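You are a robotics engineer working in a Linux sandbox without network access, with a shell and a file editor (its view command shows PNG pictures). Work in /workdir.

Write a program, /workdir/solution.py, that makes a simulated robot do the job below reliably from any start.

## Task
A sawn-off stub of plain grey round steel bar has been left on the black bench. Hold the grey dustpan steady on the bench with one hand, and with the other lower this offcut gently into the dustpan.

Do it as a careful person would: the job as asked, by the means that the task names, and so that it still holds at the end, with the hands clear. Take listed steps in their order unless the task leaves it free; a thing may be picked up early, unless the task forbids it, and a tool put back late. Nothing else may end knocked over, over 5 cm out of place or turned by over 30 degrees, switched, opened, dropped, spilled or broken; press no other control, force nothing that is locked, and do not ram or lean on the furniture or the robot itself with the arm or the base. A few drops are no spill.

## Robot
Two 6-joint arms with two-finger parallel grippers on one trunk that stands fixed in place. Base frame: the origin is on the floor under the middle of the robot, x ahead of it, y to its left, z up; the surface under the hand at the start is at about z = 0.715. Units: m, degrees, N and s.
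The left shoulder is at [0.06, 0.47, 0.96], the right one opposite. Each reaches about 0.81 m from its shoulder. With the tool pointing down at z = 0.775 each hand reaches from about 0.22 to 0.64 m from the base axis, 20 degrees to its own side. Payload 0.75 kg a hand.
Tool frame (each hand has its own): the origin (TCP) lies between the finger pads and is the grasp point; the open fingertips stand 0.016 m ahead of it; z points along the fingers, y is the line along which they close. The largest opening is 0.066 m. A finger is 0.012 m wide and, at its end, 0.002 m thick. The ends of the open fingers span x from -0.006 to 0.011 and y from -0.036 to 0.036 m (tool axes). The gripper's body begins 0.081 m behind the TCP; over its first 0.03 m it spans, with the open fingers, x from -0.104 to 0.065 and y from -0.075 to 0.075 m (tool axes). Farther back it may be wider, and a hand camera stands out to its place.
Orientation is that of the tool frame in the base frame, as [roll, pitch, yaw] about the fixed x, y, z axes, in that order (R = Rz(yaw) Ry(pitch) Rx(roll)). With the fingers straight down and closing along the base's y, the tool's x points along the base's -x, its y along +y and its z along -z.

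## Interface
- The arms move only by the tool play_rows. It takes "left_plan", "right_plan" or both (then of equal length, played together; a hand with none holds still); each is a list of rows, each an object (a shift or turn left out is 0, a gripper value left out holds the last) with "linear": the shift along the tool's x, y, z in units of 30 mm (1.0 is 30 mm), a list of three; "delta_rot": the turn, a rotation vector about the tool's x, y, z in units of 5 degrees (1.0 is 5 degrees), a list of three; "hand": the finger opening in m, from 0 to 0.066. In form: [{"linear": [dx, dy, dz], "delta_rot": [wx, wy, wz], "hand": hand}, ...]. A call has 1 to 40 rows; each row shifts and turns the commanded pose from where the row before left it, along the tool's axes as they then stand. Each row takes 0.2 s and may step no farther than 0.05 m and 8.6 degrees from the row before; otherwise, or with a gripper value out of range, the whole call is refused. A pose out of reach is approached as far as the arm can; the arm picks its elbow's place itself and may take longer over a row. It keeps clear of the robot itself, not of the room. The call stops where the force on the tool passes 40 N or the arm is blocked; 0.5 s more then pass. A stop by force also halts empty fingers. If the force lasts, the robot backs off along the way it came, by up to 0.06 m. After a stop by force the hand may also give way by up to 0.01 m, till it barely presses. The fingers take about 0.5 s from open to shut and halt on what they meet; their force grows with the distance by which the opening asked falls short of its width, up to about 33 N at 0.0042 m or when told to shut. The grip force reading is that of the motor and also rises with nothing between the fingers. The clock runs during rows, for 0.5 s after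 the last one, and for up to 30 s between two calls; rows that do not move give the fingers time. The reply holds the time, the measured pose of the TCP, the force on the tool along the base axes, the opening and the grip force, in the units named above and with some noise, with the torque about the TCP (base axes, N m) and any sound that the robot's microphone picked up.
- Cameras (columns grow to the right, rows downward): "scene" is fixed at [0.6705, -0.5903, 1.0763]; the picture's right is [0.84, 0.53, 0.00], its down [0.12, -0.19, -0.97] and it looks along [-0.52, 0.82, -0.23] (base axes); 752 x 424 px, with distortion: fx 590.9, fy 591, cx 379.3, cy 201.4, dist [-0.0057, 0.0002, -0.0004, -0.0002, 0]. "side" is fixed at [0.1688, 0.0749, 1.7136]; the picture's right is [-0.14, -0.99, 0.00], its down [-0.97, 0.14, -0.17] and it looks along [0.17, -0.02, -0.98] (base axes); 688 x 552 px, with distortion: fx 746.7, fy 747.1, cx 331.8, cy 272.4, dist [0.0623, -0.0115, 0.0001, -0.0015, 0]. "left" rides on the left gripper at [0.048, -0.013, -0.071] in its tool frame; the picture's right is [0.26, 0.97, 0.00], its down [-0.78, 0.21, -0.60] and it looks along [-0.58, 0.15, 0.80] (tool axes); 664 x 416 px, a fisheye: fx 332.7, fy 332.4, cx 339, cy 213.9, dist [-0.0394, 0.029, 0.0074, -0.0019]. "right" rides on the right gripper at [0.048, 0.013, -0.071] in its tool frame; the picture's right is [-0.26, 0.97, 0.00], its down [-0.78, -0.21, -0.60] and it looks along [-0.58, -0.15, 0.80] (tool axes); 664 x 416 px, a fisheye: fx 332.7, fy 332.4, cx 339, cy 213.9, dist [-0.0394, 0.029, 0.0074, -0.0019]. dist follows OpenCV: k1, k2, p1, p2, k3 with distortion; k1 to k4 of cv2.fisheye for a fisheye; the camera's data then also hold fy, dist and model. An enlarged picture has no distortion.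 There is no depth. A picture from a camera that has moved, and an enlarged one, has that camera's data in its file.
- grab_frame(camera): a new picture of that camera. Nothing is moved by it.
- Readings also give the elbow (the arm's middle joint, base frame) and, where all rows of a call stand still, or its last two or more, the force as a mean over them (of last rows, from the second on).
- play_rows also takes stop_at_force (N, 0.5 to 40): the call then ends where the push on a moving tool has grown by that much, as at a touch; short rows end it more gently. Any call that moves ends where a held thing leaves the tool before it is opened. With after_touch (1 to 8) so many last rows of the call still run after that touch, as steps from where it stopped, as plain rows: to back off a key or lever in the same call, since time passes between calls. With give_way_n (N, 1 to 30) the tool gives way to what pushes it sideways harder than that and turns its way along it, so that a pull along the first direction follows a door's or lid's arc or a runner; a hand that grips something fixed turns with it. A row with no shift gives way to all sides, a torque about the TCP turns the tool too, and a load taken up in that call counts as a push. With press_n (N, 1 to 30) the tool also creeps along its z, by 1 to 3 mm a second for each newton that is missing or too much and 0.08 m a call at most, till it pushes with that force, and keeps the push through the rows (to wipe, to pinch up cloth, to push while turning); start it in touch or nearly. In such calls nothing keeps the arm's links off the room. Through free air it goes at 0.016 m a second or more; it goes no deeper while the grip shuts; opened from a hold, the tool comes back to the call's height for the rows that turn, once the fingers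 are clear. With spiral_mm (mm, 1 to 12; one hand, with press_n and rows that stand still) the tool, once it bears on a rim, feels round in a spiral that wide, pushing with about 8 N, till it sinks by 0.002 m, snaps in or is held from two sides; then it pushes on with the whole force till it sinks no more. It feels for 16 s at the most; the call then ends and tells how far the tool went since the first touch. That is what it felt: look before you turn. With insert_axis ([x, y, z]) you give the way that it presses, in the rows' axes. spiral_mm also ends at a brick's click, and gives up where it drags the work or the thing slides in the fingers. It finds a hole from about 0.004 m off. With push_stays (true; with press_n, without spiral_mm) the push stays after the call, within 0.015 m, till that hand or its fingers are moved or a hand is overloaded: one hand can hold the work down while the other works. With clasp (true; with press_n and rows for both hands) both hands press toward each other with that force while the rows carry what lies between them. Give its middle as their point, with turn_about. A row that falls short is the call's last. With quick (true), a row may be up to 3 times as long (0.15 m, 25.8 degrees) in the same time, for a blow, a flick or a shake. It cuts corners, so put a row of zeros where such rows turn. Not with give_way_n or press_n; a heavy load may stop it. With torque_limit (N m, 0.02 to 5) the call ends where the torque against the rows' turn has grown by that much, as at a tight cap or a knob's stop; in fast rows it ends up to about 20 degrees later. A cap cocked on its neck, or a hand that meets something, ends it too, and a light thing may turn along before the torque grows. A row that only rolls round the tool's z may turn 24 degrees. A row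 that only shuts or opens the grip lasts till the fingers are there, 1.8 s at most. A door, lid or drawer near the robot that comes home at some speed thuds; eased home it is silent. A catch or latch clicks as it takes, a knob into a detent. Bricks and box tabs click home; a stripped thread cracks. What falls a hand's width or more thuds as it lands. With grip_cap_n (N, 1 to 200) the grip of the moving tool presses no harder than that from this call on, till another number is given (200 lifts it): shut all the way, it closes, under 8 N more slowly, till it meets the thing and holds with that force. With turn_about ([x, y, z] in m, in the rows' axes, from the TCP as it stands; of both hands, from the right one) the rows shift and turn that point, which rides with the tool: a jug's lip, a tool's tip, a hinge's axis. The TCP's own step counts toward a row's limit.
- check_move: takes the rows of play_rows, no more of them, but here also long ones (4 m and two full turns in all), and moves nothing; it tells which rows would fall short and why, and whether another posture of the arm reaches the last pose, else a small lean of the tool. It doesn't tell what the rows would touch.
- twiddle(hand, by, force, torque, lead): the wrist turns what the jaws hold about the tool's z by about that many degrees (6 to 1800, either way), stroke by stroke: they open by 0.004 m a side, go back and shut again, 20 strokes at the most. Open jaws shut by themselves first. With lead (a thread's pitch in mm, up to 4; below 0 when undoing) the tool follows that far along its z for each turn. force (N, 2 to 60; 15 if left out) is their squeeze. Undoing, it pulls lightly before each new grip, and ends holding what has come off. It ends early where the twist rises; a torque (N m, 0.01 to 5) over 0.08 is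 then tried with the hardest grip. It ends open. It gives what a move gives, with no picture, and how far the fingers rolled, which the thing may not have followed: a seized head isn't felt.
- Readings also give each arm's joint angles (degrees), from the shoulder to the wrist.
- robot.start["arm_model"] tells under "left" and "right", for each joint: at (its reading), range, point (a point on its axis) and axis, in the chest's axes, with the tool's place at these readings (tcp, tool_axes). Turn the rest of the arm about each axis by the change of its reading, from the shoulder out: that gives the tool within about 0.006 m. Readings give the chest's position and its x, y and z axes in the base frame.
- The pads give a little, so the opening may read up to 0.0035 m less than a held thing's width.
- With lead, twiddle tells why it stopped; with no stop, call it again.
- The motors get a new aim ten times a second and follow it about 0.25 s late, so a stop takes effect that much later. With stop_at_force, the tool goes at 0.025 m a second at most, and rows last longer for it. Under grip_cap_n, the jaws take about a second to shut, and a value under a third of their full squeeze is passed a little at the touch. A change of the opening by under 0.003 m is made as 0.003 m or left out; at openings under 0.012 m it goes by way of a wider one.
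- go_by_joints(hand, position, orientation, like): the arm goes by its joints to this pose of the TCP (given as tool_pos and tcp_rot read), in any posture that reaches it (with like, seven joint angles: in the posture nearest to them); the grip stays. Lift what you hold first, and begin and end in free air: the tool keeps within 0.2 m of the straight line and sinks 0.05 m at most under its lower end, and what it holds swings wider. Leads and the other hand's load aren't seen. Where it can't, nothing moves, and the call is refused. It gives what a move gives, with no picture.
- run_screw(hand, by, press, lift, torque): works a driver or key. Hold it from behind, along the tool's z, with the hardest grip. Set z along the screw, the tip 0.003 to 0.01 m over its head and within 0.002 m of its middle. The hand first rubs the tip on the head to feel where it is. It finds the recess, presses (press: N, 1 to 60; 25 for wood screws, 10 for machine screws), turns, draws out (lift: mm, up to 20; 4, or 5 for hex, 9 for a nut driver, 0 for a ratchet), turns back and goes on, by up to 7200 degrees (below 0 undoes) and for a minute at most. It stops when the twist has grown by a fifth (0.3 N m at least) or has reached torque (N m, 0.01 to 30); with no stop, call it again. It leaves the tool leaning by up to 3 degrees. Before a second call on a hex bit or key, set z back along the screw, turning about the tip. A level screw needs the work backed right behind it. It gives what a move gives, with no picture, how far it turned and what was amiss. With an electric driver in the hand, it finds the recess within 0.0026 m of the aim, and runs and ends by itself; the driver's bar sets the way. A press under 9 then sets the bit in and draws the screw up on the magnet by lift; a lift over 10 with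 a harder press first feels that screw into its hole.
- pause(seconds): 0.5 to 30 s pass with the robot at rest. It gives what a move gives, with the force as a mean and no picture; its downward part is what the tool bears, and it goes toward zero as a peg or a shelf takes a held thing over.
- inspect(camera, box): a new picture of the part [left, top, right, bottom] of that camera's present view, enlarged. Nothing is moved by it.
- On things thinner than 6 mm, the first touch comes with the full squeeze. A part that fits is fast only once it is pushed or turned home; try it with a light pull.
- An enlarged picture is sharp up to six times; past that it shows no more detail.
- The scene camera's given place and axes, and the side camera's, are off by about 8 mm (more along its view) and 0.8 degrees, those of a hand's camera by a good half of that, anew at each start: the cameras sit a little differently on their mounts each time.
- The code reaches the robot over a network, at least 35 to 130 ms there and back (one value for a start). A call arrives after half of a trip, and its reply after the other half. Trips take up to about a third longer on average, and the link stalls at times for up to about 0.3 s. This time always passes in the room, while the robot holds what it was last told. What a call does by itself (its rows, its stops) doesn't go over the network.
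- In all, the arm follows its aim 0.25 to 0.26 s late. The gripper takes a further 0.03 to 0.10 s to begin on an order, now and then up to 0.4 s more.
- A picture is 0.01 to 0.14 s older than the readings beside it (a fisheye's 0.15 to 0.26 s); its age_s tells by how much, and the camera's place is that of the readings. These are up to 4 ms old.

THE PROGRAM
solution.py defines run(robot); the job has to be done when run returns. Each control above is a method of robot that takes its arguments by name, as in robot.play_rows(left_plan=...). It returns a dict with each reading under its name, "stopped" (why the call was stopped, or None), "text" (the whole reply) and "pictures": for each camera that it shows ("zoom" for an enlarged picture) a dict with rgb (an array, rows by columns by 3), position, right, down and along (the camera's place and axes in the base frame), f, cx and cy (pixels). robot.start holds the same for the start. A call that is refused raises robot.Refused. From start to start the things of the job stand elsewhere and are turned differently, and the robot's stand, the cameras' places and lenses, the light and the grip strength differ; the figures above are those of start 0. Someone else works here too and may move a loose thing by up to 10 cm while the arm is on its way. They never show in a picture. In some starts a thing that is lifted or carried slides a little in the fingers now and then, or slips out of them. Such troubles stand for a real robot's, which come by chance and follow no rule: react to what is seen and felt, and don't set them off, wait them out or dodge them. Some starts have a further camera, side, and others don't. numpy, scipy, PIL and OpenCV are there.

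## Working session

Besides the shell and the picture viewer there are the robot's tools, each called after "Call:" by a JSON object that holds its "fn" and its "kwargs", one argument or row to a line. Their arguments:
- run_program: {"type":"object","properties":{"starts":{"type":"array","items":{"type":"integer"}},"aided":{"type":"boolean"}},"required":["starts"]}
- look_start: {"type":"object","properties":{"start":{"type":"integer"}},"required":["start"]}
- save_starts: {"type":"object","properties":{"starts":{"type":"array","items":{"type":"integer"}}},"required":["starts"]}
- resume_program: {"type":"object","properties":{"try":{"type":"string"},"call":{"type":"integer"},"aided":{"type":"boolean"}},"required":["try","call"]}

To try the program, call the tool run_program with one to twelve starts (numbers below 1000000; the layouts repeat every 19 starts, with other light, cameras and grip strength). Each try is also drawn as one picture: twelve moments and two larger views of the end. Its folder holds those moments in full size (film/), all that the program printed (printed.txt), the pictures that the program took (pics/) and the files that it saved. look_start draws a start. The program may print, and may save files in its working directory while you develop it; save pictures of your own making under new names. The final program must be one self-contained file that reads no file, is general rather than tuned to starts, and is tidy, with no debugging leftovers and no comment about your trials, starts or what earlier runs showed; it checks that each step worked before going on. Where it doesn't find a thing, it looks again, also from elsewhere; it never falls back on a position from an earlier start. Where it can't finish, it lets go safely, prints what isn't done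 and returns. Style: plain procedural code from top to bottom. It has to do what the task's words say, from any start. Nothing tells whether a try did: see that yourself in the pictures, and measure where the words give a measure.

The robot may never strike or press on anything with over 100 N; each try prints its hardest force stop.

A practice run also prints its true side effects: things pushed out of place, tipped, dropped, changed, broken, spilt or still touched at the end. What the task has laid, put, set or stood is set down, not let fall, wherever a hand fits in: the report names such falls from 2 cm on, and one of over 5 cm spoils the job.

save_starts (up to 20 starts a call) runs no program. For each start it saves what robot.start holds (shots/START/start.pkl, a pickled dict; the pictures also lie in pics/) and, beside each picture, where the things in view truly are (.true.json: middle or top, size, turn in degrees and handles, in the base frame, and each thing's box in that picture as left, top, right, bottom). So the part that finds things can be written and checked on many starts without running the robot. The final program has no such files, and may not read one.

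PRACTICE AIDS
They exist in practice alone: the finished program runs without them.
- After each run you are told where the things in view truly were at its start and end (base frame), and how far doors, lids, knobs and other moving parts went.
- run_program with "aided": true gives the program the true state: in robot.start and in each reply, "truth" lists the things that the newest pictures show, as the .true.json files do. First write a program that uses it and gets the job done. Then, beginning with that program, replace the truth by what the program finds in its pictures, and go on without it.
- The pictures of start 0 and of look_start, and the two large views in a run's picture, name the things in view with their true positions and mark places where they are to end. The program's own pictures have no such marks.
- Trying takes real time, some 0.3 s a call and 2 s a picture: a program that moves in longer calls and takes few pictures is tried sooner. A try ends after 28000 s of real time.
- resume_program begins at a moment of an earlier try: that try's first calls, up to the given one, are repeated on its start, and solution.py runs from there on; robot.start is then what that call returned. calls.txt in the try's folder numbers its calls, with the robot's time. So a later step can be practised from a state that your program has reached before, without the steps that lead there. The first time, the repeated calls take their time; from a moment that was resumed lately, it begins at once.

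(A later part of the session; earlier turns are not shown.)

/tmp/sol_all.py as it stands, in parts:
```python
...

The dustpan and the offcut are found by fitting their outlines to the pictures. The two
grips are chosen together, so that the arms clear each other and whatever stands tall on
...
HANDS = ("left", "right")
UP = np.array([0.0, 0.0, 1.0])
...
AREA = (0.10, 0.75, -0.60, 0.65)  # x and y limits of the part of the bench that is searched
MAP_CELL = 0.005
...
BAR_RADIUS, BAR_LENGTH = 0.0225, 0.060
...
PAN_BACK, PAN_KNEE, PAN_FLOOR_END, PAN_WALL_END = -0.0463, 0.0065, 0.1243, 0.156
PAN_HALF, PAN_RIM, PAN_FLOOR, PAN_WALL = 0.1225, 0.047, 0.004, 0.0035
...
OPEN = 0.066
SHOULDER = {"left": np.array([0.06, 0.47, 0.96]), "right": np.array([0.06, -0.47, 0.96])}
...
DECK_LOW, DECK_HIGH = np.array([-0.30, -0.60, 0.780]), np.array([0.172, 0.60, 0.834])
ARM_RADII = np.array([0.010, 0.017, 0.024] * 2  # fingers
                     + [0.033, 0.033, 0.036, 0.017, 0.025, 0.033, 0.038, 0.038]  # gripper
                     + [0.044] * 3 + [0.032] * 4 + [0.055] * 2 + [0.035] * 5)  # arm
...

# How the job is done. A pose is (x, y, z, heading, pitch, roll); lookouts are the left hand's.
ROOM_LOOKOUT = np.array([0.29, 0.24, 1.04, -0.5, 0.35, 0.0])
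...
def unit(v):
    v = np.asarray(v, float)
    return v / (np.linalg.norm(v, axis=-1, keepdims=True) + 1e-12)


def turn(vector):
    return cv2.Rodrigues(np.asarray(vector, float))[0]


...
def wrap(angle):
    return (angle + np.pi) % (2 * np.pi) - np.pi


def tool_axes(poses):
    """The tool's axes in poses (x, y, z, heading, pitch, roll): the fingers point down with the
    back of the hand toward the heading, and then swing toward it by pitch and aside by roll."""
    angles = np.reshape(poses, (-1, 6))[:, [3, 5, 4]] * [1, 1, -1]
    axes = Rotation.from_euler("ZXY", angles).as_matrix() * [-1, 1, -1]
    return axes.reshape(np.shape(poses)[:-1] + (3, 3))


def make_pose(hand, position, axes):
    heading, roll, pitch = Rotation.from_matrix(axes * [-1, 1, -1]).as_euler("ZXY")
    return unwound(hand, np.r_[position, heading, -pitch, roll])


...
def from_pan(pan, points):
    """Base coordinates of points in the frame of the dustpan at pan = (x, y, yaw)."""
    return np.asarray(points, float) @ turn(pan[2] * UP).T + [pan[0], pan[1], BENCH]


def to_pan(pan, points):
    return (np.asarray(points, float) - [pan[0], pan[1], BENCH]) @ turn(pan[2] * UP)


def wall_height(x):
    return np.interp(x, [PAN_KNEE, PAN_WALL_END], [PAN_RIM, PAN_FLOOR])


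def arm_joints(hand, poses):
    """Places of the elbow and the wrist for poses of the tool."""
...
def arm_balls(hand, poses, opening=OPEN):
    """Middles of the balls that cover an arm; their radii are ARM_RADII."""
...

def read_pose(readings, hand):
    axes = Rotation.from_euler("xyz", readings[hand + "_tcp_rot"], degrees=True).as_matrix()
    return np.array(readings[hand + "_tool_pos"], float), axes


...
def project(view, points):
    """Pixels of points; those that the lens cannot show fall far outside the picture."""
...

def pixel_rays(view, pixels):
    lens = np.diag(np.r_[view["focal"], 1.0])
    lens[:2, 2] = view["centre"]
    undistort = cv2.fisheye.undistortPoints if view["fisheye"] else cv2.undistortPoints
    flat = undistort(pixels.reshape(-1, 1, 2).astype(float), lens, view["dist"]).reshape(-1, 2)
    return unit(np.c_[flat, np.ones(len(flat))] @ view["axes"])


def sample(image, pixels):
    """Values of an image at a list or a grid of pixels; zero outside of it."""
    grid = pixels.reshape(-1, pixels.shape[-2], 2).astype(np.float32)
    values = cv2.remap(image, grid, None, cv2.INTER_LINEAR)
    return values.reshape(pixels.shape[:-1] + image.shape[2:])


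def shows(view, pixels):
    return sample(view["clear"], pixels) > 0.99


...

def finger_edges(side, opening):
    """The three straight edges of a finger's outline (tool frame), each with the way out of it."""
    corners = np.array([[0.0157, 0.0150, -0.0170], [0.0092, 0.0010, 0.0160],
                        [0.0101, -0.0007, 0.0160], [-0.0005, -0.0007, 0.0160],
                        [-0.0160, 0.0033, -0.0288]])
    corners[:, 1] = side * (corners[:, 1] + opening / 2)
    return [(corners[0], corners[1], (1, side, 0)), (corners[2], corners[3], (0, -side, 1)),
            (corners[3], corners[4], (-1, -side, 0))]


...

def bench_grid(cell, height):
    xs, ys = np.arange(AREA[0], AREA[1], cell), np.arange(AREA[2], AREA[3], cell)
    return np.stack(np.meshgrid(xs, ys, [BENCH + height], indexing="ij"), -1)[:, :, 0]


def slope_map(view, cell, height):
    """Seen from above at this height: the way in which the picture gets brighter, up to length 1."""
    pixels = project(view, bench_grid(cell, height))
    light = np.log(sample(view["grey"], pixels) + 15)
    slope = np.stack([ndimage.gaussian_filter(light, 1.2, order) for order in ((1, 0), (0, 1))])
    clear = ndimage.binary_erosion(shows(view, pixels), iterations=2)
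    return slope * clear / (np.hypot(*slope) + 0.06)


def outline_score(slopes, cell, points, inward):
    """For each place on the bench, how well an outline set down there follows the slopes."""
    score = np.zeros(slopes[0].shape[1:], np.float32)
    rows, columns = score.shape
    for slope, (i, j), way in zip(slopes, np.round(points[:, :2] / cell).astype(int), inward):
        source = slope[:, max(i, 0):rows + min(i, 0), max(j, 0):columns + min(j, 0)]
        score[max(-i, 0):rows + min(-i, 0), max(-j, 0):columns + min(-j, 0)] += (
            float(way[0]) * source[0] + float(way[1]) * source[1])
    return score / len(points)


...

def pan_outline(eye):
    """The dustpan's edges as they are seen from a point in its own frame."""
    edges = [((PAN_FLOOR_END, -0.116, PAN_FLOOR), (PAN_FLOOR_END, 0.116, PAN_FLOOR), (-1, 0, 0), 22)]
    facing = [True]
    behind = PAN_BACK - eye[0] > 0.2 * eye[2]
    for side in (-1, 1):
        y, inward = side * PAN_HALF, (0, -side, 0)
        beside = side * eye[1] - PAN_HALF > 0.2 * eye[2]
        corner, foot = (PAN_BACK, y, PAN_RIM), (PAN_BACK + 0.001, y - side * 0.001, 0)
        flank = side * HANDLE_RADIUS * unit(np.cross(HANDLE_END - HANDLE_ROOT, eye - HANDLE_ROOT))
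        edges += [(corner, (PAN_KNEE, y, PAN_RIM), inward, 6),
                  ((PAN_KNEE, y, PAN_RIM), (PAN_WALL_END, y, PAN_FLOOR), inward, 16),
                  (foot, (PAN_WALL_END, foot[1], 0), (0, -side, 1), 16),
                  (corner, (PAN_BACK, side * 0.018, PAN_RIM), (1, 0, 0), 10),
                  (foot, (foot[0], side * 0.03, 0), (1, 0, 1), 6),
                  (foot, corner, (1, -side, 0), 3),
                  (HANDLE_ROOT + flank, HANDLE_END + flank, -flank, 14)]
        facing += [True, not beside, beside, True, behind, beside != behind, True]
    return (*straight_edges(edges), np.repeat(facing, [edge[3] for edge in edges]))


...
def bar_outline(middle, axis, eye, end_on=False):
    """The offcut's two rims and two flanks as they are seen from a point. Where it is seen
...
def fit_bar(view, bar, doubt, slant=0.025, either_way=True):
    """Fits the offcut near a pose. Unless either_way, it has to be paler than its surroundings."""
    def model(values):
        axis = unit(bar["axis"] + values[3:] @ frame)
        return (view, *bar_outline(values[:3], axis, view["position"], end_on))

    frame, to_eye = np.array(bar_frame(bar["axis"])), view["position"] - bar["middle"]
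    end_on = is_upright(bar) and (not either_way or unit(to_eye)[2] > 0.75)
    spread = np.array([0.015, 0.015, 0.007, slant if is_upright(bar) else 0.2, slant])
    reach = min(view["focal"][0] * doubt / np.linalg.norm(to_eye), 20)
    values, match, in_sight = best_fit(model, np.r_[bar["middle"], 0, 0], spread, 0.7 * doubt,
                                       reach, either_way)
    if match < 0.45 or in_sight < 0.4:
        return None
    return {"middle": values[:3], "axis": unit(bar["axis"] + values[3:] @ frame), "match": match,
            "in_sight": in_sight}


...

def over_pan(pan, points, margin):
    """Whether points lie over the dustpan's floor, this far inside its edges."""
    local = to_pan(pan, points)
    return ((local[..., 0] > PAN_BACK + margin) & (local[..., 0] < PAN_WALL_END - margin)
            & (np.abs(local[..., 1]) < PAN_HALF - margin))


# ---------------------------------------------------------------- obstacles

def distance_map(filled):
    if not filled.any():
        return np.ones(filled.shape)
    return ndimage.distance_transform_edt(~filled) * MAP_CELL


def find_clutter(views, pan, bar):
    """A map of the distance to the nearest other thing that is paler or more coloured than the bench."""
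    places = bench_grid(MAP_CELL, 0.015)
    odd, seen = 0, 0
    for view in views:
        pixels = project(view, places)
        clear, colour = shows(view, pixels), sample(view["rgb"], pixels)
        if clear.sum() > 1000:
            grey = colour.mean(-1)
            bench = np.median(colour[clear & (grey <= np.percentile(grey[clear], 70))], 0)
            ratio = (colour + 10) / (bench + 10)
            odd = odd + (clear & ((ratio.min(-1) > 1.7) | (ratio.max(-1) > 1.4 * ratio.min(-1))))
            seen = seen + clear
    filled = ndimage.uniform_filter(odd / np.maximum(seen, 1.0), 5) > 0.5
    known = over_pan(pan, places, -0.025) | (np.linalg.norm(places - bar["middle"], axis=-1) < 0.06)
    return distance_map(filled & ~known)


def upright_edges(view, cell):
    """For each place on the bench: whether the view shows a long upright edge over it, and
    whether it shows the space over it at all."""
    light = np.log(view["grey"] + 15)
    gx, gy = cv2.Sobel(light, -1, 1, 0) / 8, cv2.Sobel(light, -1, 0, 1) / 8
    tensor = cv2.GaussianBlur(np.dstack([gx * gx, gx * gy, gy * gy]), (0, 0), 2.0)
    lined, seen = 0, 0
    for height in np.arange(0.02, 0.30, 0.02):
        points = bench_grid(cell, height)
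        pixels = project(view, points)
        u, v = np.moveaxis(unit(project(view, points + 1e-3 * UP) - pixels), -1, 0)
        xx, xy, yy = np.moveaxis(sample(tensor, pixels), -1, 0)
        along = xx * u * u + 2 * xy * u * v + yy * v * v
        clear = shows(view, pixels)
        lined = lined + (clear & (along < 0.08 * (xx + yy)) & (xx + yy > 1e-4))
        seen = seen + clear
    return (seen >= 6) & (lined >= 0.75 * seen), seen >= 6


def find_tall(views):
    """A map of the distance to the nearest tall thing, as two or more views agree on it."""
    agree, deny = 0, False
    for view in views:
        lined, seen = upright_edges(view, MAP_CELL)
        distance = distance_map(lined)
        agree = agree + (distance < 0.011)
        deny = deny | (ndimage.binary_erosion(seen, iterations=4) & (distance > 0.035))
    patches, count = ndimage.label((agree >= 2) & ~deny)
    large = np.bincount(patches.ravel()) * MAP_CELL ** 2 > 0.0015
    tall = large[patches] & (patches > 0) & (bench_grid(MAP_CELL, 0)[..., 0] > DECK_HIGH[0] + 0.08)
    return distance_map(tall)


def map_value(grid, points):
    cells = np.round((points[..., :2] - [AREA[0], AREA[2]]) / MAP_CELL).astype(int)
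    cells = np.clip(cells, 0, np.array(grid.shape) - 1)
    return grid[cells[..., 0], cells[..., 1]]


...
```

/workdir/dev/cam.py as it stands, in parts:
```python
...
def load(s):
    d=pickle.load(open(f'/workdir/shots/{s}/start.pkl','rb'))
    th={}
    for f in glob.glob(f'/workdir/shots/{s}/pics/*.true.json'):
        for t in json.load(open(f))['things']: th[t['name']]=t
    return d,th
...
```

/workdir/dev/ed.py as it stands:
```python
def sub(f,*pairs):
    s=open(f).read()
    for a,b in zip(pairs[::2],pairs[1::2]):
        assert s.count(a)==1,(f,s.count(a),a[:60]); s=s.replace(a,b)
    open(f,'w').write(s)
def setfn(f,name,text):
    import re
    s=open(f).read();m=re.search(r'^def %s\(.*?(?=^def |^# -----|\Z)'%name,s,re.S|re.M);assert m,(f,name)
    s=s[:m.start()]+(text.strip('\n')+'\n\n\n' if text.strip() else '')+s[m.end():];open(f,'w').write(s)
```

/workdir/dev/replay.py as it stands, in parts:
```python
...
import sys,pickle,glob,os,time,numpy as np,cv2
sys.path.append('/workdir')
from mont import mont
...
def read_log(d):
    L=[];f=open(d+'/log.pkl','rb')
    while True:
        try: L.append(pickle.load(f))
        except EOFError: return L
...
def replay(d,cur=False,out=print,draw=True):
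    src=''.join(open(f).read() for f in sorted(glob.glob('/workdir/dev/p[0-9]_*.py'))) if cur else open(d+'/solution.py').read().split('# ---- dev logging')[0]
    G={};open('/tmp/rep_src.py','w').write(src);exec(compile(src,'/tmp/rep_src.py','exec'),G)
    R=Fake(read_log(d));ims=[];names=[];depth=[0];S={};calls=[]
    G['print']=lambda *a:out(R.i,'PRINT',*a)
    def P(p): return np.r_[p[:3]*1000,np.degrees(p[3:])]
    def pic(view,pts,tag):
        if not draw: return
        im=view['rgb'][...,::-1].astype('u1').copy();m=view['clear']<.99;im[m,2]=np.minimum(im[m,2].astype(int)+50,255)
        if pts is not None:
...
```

```bash
cd /workdir/dev; mkdir -p old1; cp p[0-9]_*.py replay.py off.py old1/
python3 - <<'EOF'
from ed import *
import re
sub('p1_geometry.py','''# How the job is done.''','''# What the pictures are to tell, six values each, and how far off these may be before they have:
# the dustpan (x, y, yaw), the offcut on the bench and in the hand (middle and axis), the shift
# and turn of each camera and of a single picture, and the offsets of each arm's joints.
CAMERA_DOUBT = np.array([0.005, 0.005, 0.011, 0.010, 0.010, 0.010])
ARM_DOUBT = np.radians([1.2, 0.7, 0.8, 2.6, 1.7, 3.0])
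DOUBTS = {"pan": np.array([0.012, 0.012, 0.06, 0, 0, 0]),
          "bar": np.array([0.008, 0.008, 0.001, 0.01, 0.01, 0.01]),
          "load": np.array([0.003, 0.001, 0.003, 0.06, 0.02, 0.06]),
          "picture": np.array([0.0006, 0.0006, 0.001, 0.002, 0.002, 0.003]),
          "scene camera": CAMERA_DOUBT, "side camera": CAMERA_DOUBT,
          "left camera": 0.55 * CAMERA_DOUBT, "right camera": 0.55 * CAMERA_DOUBT,
          "left arm": ARM_DOUBT, "right arm": ARM_DOUBT}

# How the job is done.''')
sub('p1_geometry.py','def read_pose(','''def joint_axes(hand, poses):
    """The directions of the axes of an arm's six joints."""
    elbow, wrist = arm_joints(hand, poses)
    level = unit(np.cross(UP, wrist - SHOULDER[hand]))
    forearm, fingers = unit(wrist - elbow), tool_axes(poses)[..., 2]
    return UP, level, level, forearm, unit(np.cross(forearm, fingers)), fingers


def read_pose(''')
setfn('p1_geometry.py','read_pose','''
def read_tool(readings, hand):
    """The tool's place and axes as read, and how it shifts and turns with each joint."""
    position = np.array(readings[hand + "_tool_pos"], float)
    axes = Rotation.from_euler("xyz", readings[hand + "_tcp_rot"], degrees=True).as_matrix()
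    pose = make_pose(hand, position, axes)
    joints = np.repeat([SHOULDER[hand], *arm_joints(hand, pose)], [2, 1, 3], 0)
    turning = np.array(joint_axes(hand, pose))
    return position, axes, np.cross(turning, position - joints), turning


def true_tool(reading, offsets):
    position, axes, shifting, turning = reading
    return position + offsets @ shifting, turn(offsets @ turning) @ axes


def pose_of(state, hand):
    """Where a hand is believed to be."""
    return make_pose(hand, *true_tool(read_tool(state["readings"], hand), state[hand + " arm"]))


def opening_of(state, hand):
    return state["readings"][hand + "_gripper_width"]


def is_upright(bar):
    return abs(bar[5]) > 0.7


def held_bar(load, position, axes):
    """The middle and the axis of the offcut in a hand at this place."""
    return np.concatenate([position + axes @ load[:3], axes @ unit(load[3:])], -1)
''')
sub('p1_geometry.py','def wall_height(','''def over_pan(pan, points, margin):
    """Whether points lie over the dustpan's floor, this far inside its edges."""
    x, y, _ = np.moveaxis(to_pan(pan, points), -1, 0)
    return (x > PAN_BACK + margin) & (x < PAN_WALL_END - margin) & (np.abs(y) < PAN_HALF - margin)


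def wall_height(''','def turn(vector)','''def dot(first, second):
    return (first * second).sum(-1)


def turn(vector)''')
def fn(f,name): return re.search(r'^def %s\(.*?(?=^def |^# -----|\Z)'%name,open(f).read(),re.S|re.M).group(0)
A='old1/p2_pictures.py';B='old1/p3_things.py'
open('p2_pictures.py','w').write('''# ---------------------------------------------------------------- outlines

def straight_edges(edges):
    """Points along edges given as (start, end, bright side, count), each with the step to the
    next one and its bright side."""
    parts = []
    for start, end, bright, count in edges:
        step = np.subtract(end, start) / count
        points = start + (np.arange(count)[:, None] + 0.5) * step
        parts.append(np.broadcast_arrays(points, step, bright))
    return np.concatenate(parts, 1)


'''+fn(A,'finger_edges')+fn(A,'pan_outline').replace('''    return (*straight_edges(edges), np.repeat(facing, [edge[3] for edge in edges]))
''','''    points, steps, bright = straight_edges(edges)
    facing = np.repeat(facing, [edge[3] for edge in edges])
    for axis, wall in ((0, PAN_BACK), (1, -PAN_HALF), (1, PAN_HALF)):
        share = (wall - points[:, axis]) / (eye[axis] - points[:, axis] + 1e-9)
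        x, y, z = (points + share[:, None] * (eye - points)).T
        facing &= ~((share > 0) & (share < 1) & (np.abs(wall - points[:, axis]) > 0.002)
                    & (z < wall_height(x)) & (x > PAN_BACK - 0.001) & (np.abs(y) < PAN_HALF + 0.001))
    return points, steps, bright, facing
''')+'''def bar_outline(bars, eye, count=36):
    """The two rims and the two flanks of offcuts as they are seen from a point."""
    middle, axis = bars[..., None, :3], unit(bars[..., None, 3:])
    first = unit(np.cross(axis, [0.5, 0.5, 0.7]))
    angles = np.arange(count)[:, None] * 2 * np.pi / count
    spokes = np.cos(angles) * first + np.sin(angles) * np.cross(axis, first)
    along = dot(eye - middle, axis)
    aside = eye - middle - along[..., None] * axis
    cosine = np.minimum(BAR_RADIUS / np.linalg.norm(aside, axis=-1, keepdims=True), 1)
    spaced = np.linspace(-0.43, 0.43, count // 3)[:, None] * BAR_LENGTH
    parts = []
    for end in (-1, 1):
        face_seen, flank_seen = end * along > BAR_LENGTH / 2, dot(spokes, aside) > BAR_RADIUS
        facing = (face_seen != flank_seen) | face_seen & (end * axis[..., 2] > 0.7)
        out = cosine * unit(aside) + end * np.sqrt(1 - cosine ** 2) * np.cross(axis, unit(aside))
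        parts += [(middle + end * BAR_LENGTH / 2 * axis + BAR_RADIUS * spokes,
                   np.cross(axis, spokes) * BAR_RADIUS * angles[1], -spokes, facing[..., None]),
                  (middle + BAR_RADIUS * out + spaced * axis,
                   axis * 3 * BAR_LENGTH / count, -out, cosine < 0.8)]
    points, steps, inward, facing = np.concatenate([np.broadcast_arrays(*part) for part in parts], -2)
    return points, steps, inward, facing[..., 0] > 0


def outline(state, view, thing):
    """Points on a thing's edges (base frame), their steps, their bright sides, and which of them
    face the camera."""
    if thing == "bar":
        return bar_outline(state["bar"], view["position"])
    if thing == "load":
        return bar_outline(held_bar(state["load"], *view["tool"]), view["position"])
    if thing == "pan":
        origin, axes = from_pan(state["pan"], [0, 0, 0]), turn(state["pan"][2] * UP)
        points, steps, bright, facing = pan_outline(to_pan(state["pan"], view["position"]))
    else:
        origin, axes = view["tool"]
        points, steps, bright = straight_edges([(*edge, 12) for side in (-1, 1)
                                                for edge in finger_edges(side, OPEN)])
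        facing = np.ones(len(points), bool)
    return origin + points @ axes.T, steps @ axes.T, bright @ axes.T, facing


# ---------------------------------------------------------------- pictures

'''+fn(A,'project')+fn(A,'pixel_rays')+fn(A,'sample')+fn(A,'shows')+'''def placed(state, view):
    """The view with its camera, and the tool that it rides on, where they are believed to be."""
    position, axes = view["given"]
    shift, twist = (state[view["camera"] + " camera"] + state["picture"]).reshape(2, 3) @ axes
    position, axes = position + shift, axes @ turn(twist).T
    if view["camera"] not in HANDS:
        return dict(view, position=position, axes=axes)
    tool = true_tool(view["reading"], state[view["camera"] + " arm"])
    rotation = tool[1] @ view["reading"][1].T
    return dict(view, position=tool[0] + rotation @ (position - view["reading"][0]),
                axes=axes @ rotation.T, tool=tool)


def without_robot(state, view):
    """The view with the robot's arms, fingers and deck masked out."""
    height, width = view["grey"].shape
    grid = np.stack(np.meshgrid(np.arange(1.5, width, 4), np.arange(1.5, height, 4)), -1)
    rays, eye = pixel_rays(view, grid), view["position"]
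    hidden = rays @ view["axes"][2] < np.cos(1.05)
    near, far = np.sort([(DECK_LOW - eye) / (rays + 1e-9), (DECK_HIGH - eye) / (rays + 1e-9)], 0)
    hidden |= np.maximum(near.max(1), 0) < far.min(1)
    for hand in HANDS:
        if view["camera"] != hand:
            balls = arm_balls(hand, pose_of(state, hand), opening_of(state, hand)) - eye
            grazing = np.sqrt(np.maximum(dot(balls, balls) - ARM_RADII ** 2, 0))
            hidden |= (rays @ balls.T > grazing).any(1)
            continue
        position, axes = view["tool"]
        lens = (eye - position) @ axes
        for side in (-1, 1):
            inside = np.ones(len(rays), bool)
            for start, end, outward in finger_edges(side, opening_of(state, hand)):
                normal = unit(np.cross(start - lens, end - lens))
                inside &= rays @ (axes @ normal) * np.sign(normal @ outward) < 0.012
            hidden |= inside
    clear = (~hidden).reshape(grid.shape[:2]).astype(np.float32)
    return dict(view, clear=np.pad(cv2.resize(clear, (width, height))[3:-3, 3:-3], 3))


def without_bar(state, view, thing):
    """The view with the offcut, on the bench ("bar") or in the hand ("load"), masked out."""
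    view = placed(state, view)
    pixels = project(view, outline(state, view, thing)[0])
    pixels = pixels[pixels[:, 0] > -1000].astype(np.int32)
    if len(pixels) < 3:
        return view
    clear = cv2.fillConvexPoly(view["clear"].copy(), cv2.convexHull(pixels), 0)
    return dict(view, clear=cv2.polylines(clear, [cv2.convexHull(pixels)], True, 0, 12))


def view_of(state, camera, picture):
    """Makes a picture ready for use. Open fingers in it tell how its camera is mounted."""
    rgb = np.asarray(picture["rgb"], np.float32)
    view = {"camera": camera, "rgb": rgb, "grey": cv2.GaussianBlur(rgb.mean(2), (0, 0), 0.8),
            "clear": np.ones(rgb.shape[:2], np.float32),
            "given": (np.array(picture["position"]),
                      np.array([picture["right"], picture["down"], picture["along"]])),
            "focal": np.array([picture["f"], picture.get("fy", picture["f"])]),
            "centre": np.array([picture["cx"], picture["cy"]]),
            "dist": np.array(picture.get("dist", np.zeros(5)), float),
            "fisheye": picture.get("model") == "fisheye"}
    if camera in HANDS:
        view["reading"] = read_tool(state["readings"], camera)
        if opening_of(state, camera) > OPEN - 0.0005:
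            observe(state, view, "fingers")
    return without_robot(state, placed(state, view))


# ---------------------------------------------------------------- learning from pictures

def slots(name):
    return 6 * list(DOUBTS).index(name) + np.arange(6)


def loosen(state, name, doubt):
    """Allows for a change of about this size in what is believed of something."""
    added = np.zeros(len(state["covariance"]))
    added[slots(name)] = np.square(doubt) + 1e-12
    state["covariance"] = state["covariance"] + np.diag(added)


def supposing(state, name, values):
    """A copy of the state in which nothing is known of something but these rough values."""
    kept = np.ones(len(state["covariance"]))
    kept[slots(name)] = 0
    state = {**state, name: np.array(values), "covariance": state["covariance"] * np.outer(kept, kept)}
    loosen(state, name, DOUBTS[name])
    return state


def edges_near(view, pixels, normals, reach, either_way):
    """The clearest steps from bright to dark along each normal: how far off, and how clear."""
    offsets = np.arange(-int(reach) - 2.0, int(reach) + 3.0)
    line = pixels[:, None] + normals[:, None] * offsets[:, None]
    across = (normals[:, ::-1] * [1, -1])[:, None]
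    grey = sum(sample(view["grey"], line + k * across) for k in (-1.5, 0, 1.5)) / 3
    drop = grey[:, :-2] - grey[:, 2:]
    drop = np.abs(drop) if either_way else drop
    before, here, after = drop[:, :-2], drop[:, 1:-1], drop[:, 2:]
    contrast = here / (np.minimum(grey[:, 2:-2], 60 if either_way else 255) + 15)
    peak = (here >= before) & (here > after) & (contrast > 0.04) & shows(view, line[:, 2:-2])
    fine = np.where(peak, 0.5 * (before - after) / np.minimum(before - 2 * here + after, -1e-6), 0)
    clearness = np.where(peak, contrast ** 2 / (contrast ** 2 + 0.01), 0)
    best = np.argsort(-clearness, 1)[:, :6]
    return np.take_along_axis(offsets[2:-2] + fine, best, 1), np.take_along_axis(clearness, best, 1)


def snap(slopes, offsets, clearness, start, tries, reaches):
    """Pulls several tries at a change of values from start onto the edges, ever more closely.
    Returns the best change, and how much of the outline it brings onto an edge."""
    for reach in reaches:
        pull = clearness * np.exp(-0.5 * ((offsets - (tries @ slopes.T)[..., None]) / reach) ** 2)
        match, aims = pull.max(-1), offsets[np.arange(len(offsets)), pull.argmax(-1)]
        weighted = slopes.T * match[:, None] / (2 * reach) ** 2
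        information = weighted @ slopes + np.eye(len(start))
        tries = np.linalg.solve(information, weighted @ aims[..., None] - start[:, None])[..., 0]
    best = np.argmax(match.sum(1) - 0.3 * dot(start + tries, start + tries))
    return tries[best], match[best].sum(), information[best]


def observe(state, view, thing):
    """Fits a thing's outline to a view and, if it matches, corrects all that is believed by it,
    as a Kalman filter does. Returns how well the view bears the thing out, from 0 to 1."""
    def believing(change):
        return {**state, **dict(zip(DOUBTS, (mean + gain @ change).reshape(-1, 6)))}

    def drawn(change):
        camera = placed(believing(change), view)
        points, steps, bright, facing = outline(believing(change), camera, thing)
        pixels, ahead, inside = project(camera, points + 1e-4 * np.array([0 * steps, steps, bright]))
        return pixels, (ahead - pixels) * 1e4, inside - pixels, facing

    names = (thing, view["camera"] + " camera", view["camera"] + " arm", "picture")
    used = np.concatenate([slots(name) for name in names if name in DOUBTS])
    mean, covariance = np.concatenate([state[name] for name in DOUBTS]), state["covariance"]
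    gain = np.linalg.solve(np.linalg.cholesky(covariance[np.ix_(used, used)]), covariance[used]).T
    change, random = np.zeros(len(used)), np.random.default_rng(0)
    for scatter, count in ((1.2, 60), (0.4, 20), (0.0, 1)):
        pixels, steps, inward, facing = drawn(change)
        normals = unit(steps)[:, ::-1] * [1, -1]
        normals *= -np.sign(dot(inward, normals))[:, None]
        weights = facing * shows(view, pixels) * np.minimum(np.linalg.norm(steps, axis=1) / 4, 1)
        slopes = np.array([dot(drawn(change + nudge)[0] - pixels, normals) * 100 * (weights > 0)
                           for nudge in np.eye(len(used)) / 100]).T
        doubt = min(scatter * np.sqrt(weights @ dot(slopes, slopes) / (weights.sum() + 1e-9)), 30)
        offsets, clearness = edges_near(view, pixels, normals, 2.5 * doubt + 6, thing in ("bar", "load"))
        step, matched, information = snap(
            slopes, offsets, clearness * weights[:, None], change,
            np.linspace(0, scatter ** 4, count)[:, None] ** 0.25 * random.normal(size=(count, len(used))),
            np.geomspace(0.35 * doubt + 2.5, 0.05 * doubt + 1.5, 8))
        change = change + step
    match, in_sight = matched / max(weights.sum(), 12), np.count_nonzero(weights) / facing.sum()
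    state["fit"] = match, in_sight, change @ change, weights.sum(), believing(change)
    if match < 0.5 or change @ change > 36:
        return 0.0
    learnt = gain @ (np.eye(len(used)) - np.linalg.inv(information)) @ gain.T
    state.update(supposing(dict(believing(change), covariance=covariance - learnt), "picture", np.zeros(6)))
    return (match - 0.4) / 0.6 * in_sight


''')
open('p3_things.py','w').write('''# ---------------------------------------------------------------- searching

'''+fn(A,'bench_grid')+fn(A,'slope_map')+fn(A,'outline_score')+'''def pan_guesses(views):
    """The likeliest places of the dustpan, each with the views in the order of their support."""
    cell, yaws = 0.006, np.radians(np.arange(0, 360, 5))
    heights = np.array([PAN_FLOOR, PAN_RIM / 2, PAN_RIM])
    points, _, inward, facing = pan_outline(UP)
    points, inward = points[facing][::2], unit(inward[facing][::2])
    levels = np.abs(points[:, 2:] - heights).argmin(1)
    scores = []
    for view in views:
        maps = [slope_map(view, cell, height) for height in heights]
        scores.append(np.stack([
            outline_score([maps[level] for level in levels], cell,
                          points @ turn(yaw * UP).T, inward @ turn(yaw * UP).T) for yaw in yaws]))
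    joint = sum(ndimage.maximum_filter(score, (3, 9, 9), mode="wrap") ** 2 for score in scores)
    joint = ndimage.uniform_filter(joint, 3, mode="wrap")
    guesses = []
    for _ in range(3):
        near = np.zeros(joint.shape, bool)
        near.flat[joint.argmax()] = True
        near = ndimage.maximum_filter(near, (5, 13, 13), mode="wrap")
        order = np.argsort([-score[near].max() for score in scores])
        k, i, j = np.unravel_index(np.where(near, scores[order[0]], -1).argmax(), joint.shape)
        guesses.append(([AREA[0] + i * cell, AREA[2] + j * cell, yaws[k], 0, 0, 0],
                        [views[n] for n in order]))
        joint[near] = 0
    return guesses


def pale_floor(state, view):
    """Whether a view shows something pale where the dustpan's floor is believed to be."""
    floor = itertools.product(np.linspace(-0.02, 0.11, 6), np.linspace(-0.1, 0.1, 9), [PAN_FLOOR])
    pixels = project(placed(state, view), from_pan(state["pan"], list(floor)))
    greys = sample(view["grey"], pixels)[shows(view, pixels)]
    return len(greys) >= 3 and np.percentile(greys, 30) > 100


def find_pan(state, views):
    """Searches the bench for the dustpan. Tells whether it was found."""
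    for guess, ranked in pan_guesses([placed(state, view) for view in views]):
        trial = supposing(state, "pan", guess)
        if sum(observe(trial, view, "pan") * pale_floor(trial, view) for view in ranked) > 0.4:
            state.update(trial)
            return True
    return False


def bar_scores(view, bars):
    """How well the outlines of offcuts in these poses run along a view's edges."""
    light = cv2.GaussianBlur(np.log(view["grey"] + 15), (0, 0), 1.5)
    slope = np.dstack([cv2.Sobel(light, -1, 1, 0), cv2.Sobel(light, -1, 0, 1)]) / 8
    slope *= (view["clear"] / (np.linalg.norm(slope, axis=-1) + 0.015))[..., None]
    points, steps, _, facing = bar_outline(bars, view["position"], 15)
    pixels = project(view, points)
    way, slope = unit(project(view, points + 0.01 * steps) - pixels), sample(slope, pixels)
    fit = np.abs(dot(slope, way[..., ::-1] * [1, -1])) - np.abs(dot(slope, way))
    return (fit * facing).sum(-1) / facing.sum(-1)


def plain_grey(view, points):
    """Whether a view shows a plain grey, paler than the bench, at these points."""
    pixels, patch = project(view, points), np.ones((7, 7))
    colour = sample(cv2.blur(view["rgb"], patch.shape), pixels)
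    uneven = sample(cv2.dilate(view["grey"], patch) - cv2.erode(view["grey"], patch), pixels)
    grey = colour.mean(-1)
    return shows(view, pixels) & (grey > 75) & (uneven < 0.3 * grey) & (np.ptp(colour, axis=-1) < 0.3 * grey)


def bar_guesses(views, pan, axes):
    """The likeliest poses of the offcut, with one of these axes, on the bench or in the dustpan."""
    height = BAR_LENGTH / 2 if axes[0][2] else BAR_RADIUS
    places = bench_grid(0.004, height)
    places[over_pan(pan, places, 0.0), 2] += PAN_FLOOR
    scores = np.zeros((len(views), len(axes)) + places.shape[:2])
    for view, score in zip(views, scores):
        likely = plain_grey(view, places + height * UP)
        for k, axis in enumerate(axes if likely.any() else []):
            score[k][likely] = bar_scores(view, np.hstack(np.broadcast_arrays(places[likely], axis)))
    joint = (ndimage.maximum_filter(scores.clip(0), (1, 1, 5, 5)) ** 2).sum(0) * scores.max(0)
    guesses = []
    for _ in range(4):
        k, i, j = np.unravel_index(joint.argmax(), joint.shape)
        guesses.append((np.r_[places[i, j], axes[k]], [views[n] for n in np.argsort(-scores[:, k, i, j])]))
        joint[:, np.linalg.norm(places - places[i, j], axis=-1) < 0.02] = 0
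    return guesses


def find_bar(state, views):
    """Searches for the offcut, standing or lying. Tells whether it was found."""
    views = [placed(state, view) for view in views]
    best, found = 0.5, None
    for axes in ([UP], [turn(yaw * UP)[0] for yaw in np.radians(np.arange(0, 180, 15))]):
        for guess, ranked in bar_guesses(views, state["pan"], axes) if best < 1.2 else []:
            trial = supposing(state, "bar", guess)
            loosen(trial, "bar", np.r_[0, 0, 0, 0.15, 0.15, 0] * (not is_upright(guess)))
            top = guess[:3] + (BAR_LENGTH / 2 if is_upright(guess) else BAR_RADIUS) * UP
            support = sum(observe(trial, view, "bar") for view in ranked if plain_grey(view, top[None]))
            if support > best:
                best, found = support, trial
    state.update(found or {})
    return found is not None


# ---------------------------------------------------------------- obstacles

'''+fn(B,'distance_map')+fn(B,'map_value')+fn(B,'find_clutter').replace('bar["middle"]','bar[:3]')+fn(B,'upright_edges')+fn(B,'find_tall'))
EOF
cat > off.py <<'EOF'
# offline helpers
import sys,glob,pickle,json,time,os,re
import numpy as np,cv2
sys.path.append('/workdir')
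from mont import mont
src=''.join(open(f).read() for f in sorted(glob.glob('/workdir/dev/p[0-9]_*.py')))
if 'state["fit"]' not in src: src=re.sub(r'(\n    match, in_sight = .*\n)',r'\1    state["fit"] = match, in_sight, change @ change, weights.sum(), believing(change)\n',src)
src=src.replace('state["fit"] = ','FIT[:] = ');FIT=[]
open('/tmp/sol_all.py','w').write(src)
exec(compile(src,'/tmp/sol_all.py','exec'))
np.set_printoptions(precision=1,suppress=True,linewidth=200)
def load(s):
    d=pickle.load(open(f'/workdir/shots/{s}/start.pkl','rb'));th={}
    for f in glob.glob(f'/workdir/shots/{s}/pics/*.true.json'):
        for t in json.load(open(f))['things']: th[t['name']]=t
    return d,th
def read_log(d):
    L=[];f=open(d+'/log.pkl','rb')
    while True:
        try: L.append(pickle.load(f))
        except EOFError: return L
def fresh(d):
    return dict({n:np.zeros(6) for n in DOUBTS},readings=d,covariance=np.diag(np.concatenate(list(DOUBTS.values()))**2+1e-12))
def views_of(st,d,skip=()): return [view_of(st,c,p) for c,p in d['pictures'].items() if c not in skip]
def true_pan(th): t=th['dustpan'];return np.r_[t['centre'][:2],np.radians(t['yaw']),0,0,0]
def pan_err(st,th): e=st['pan'][:3]-true_pan(th)[:3];return np.r_[e[:2]*1000,np.degrees(wrap(e[2]))]
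def bgr(v,mask=True):
    im=v['rgb'][...,::-1].astype('u1').copy()
    if mask: m=v['clear']<.99;im[m,2]=np.minimum(im[m,2].astype(int)+50,255)
    return im
def dots(im,px,col=(0,0,255),r=1):
    for u in px: cv2.circle(im,tuple(np.round(u).astype(int).tolist()),r,col,-1)
    return im
def draw(st,v,thing,im=None,col=(0,0,255),r=2):
    v=placed(st,v);p,_,_,f=outline(st,v,thing);return dots(bgr(v) if im is None else im,project(v,p[f]),col,r)
def true_post(th):
    t=th.get('pocket tray',{'yaw':-90,'centre':[0.492,-0.27,0.72]});R=turn(np.radians(t['yaw']+90)*UP);l=(bench_grid(MAP_CELL,0)-t['centre'])@R
    return (l[...,0]>.051)&(l[...,0]<.141)&(l[...,1]>.22)&(l[...,1]<.31)
OBS=[];_observe=observe
def observe(st,v,thing):
    r=_observe(st,v,thing);OBS.append((thing,v['camera'],r,*FIT[:4],FIT[4][thing].copy() if thing in DOUBTS else None));return r
def obs_str(o): return '%s%s %.2f/%.2f/%.0f'%(o[1][:2],'' if o[2] else '!',o[3],o[4],o[5])
EOF
cat > t10.py <<'EOF'
from off import *
skip=sys.argv[3:]
for s in range(int(sys.argv[1]),int(sys.argv[2])):
    d,th=load(s);st=fresh(d);OBS.clear();t=time.time();V=views_of(st,d,skip);a=[obs_str(o) for o in OBS];OBS.clear()
    ok=find_pan(st,V);b=[obs_str(o) for o in OBS[-len(V):]];OBS.clear();t1=time.time();ok2=find_bar(st,V);B=np.array(th['steel blank']['centre'])
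    good=[o for o in OBS if np.linalg.norm(o[-1][:3]-B)<.025 and o[-1][5]>.7][:3];bad=[o[2] for o in OBS if np.linalg.norm(o[-1][:3]-B)>.025 or o[-1][5]<.7]
    print(s,'%.1f %.1f'%(t1-t,time.time()-t1),*a,'|',int(ok),pan_err(st,th),*b,'|',int(ok2),(st['bar'][:2]-B[:2])*1000,*[obs_str(o)[:7] for o in good],'bad %.2f'%max(bad+[0]))
EOF
export OMP_NUM_THREADS=1 OPENBLAS_NUM_THREADS=1; python3 t10.py 0 10 > /tmp/a.txt & python3 t10.py 10 20 > /tmp/b.txt; wait; cat /tmp/a.txt /tmp/b.txt
```

```text
Traceback (most recent call last):
  File "/workdir/dev/t10.py", line 4, in <module>
    d,th=load(s);st=fresh(d);OBS.clear();t=time.time();V=views_of(st,d,skip);a=[obs_str(o) for o in OBS];OBS.clear()
                                                         ~~~~~~~~^^^^^^^^^^^
  File "/workdir/dev/off.py", line 24, in views_of
    def views_of(st,d,skip=()): return [view_of(st,c,p) for c,p in d['pictures'].items() if c not in skip]
                                        ~~~~~~~^^^^^^^^
  File "/tmp/sol_all.py", line 987, in view_of
    view = dict(plain_view(picture), camera=camera)
                ^^^^^^^^^^
NameError: name 'plain_view' is not defined. Did you mean: 'plain_grey'?
Traceback (most recent call last):
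  File "/workdir/dev/t10.py", line 4, in <module>
    d,th=load(s);st=fresh(d);OBS.clear();t=time.time();V=views_of(st,d,skip);a=[obs_str(o) for o in OBS];OBS.clear()
                                                         ~~~~~~~~^^^^^^^^^^^
  File "/workdir/dev/off.py", line 24, in views_of
    def views_of(st,d,skip=()): return [view_of(st,c,p) for c,p in d['pictures'].items() if c not in skip]
                                        ~~~~~~~^^^^^^^^
  File "/tmp/sol_all.py", line 987, in view_of
    view = dict(plain_view(picture), camera=camera)
                ^^^^^^^^^^
NameError: name 'plain_view' is not defined. Did you mean: 'plain_grey'?
```

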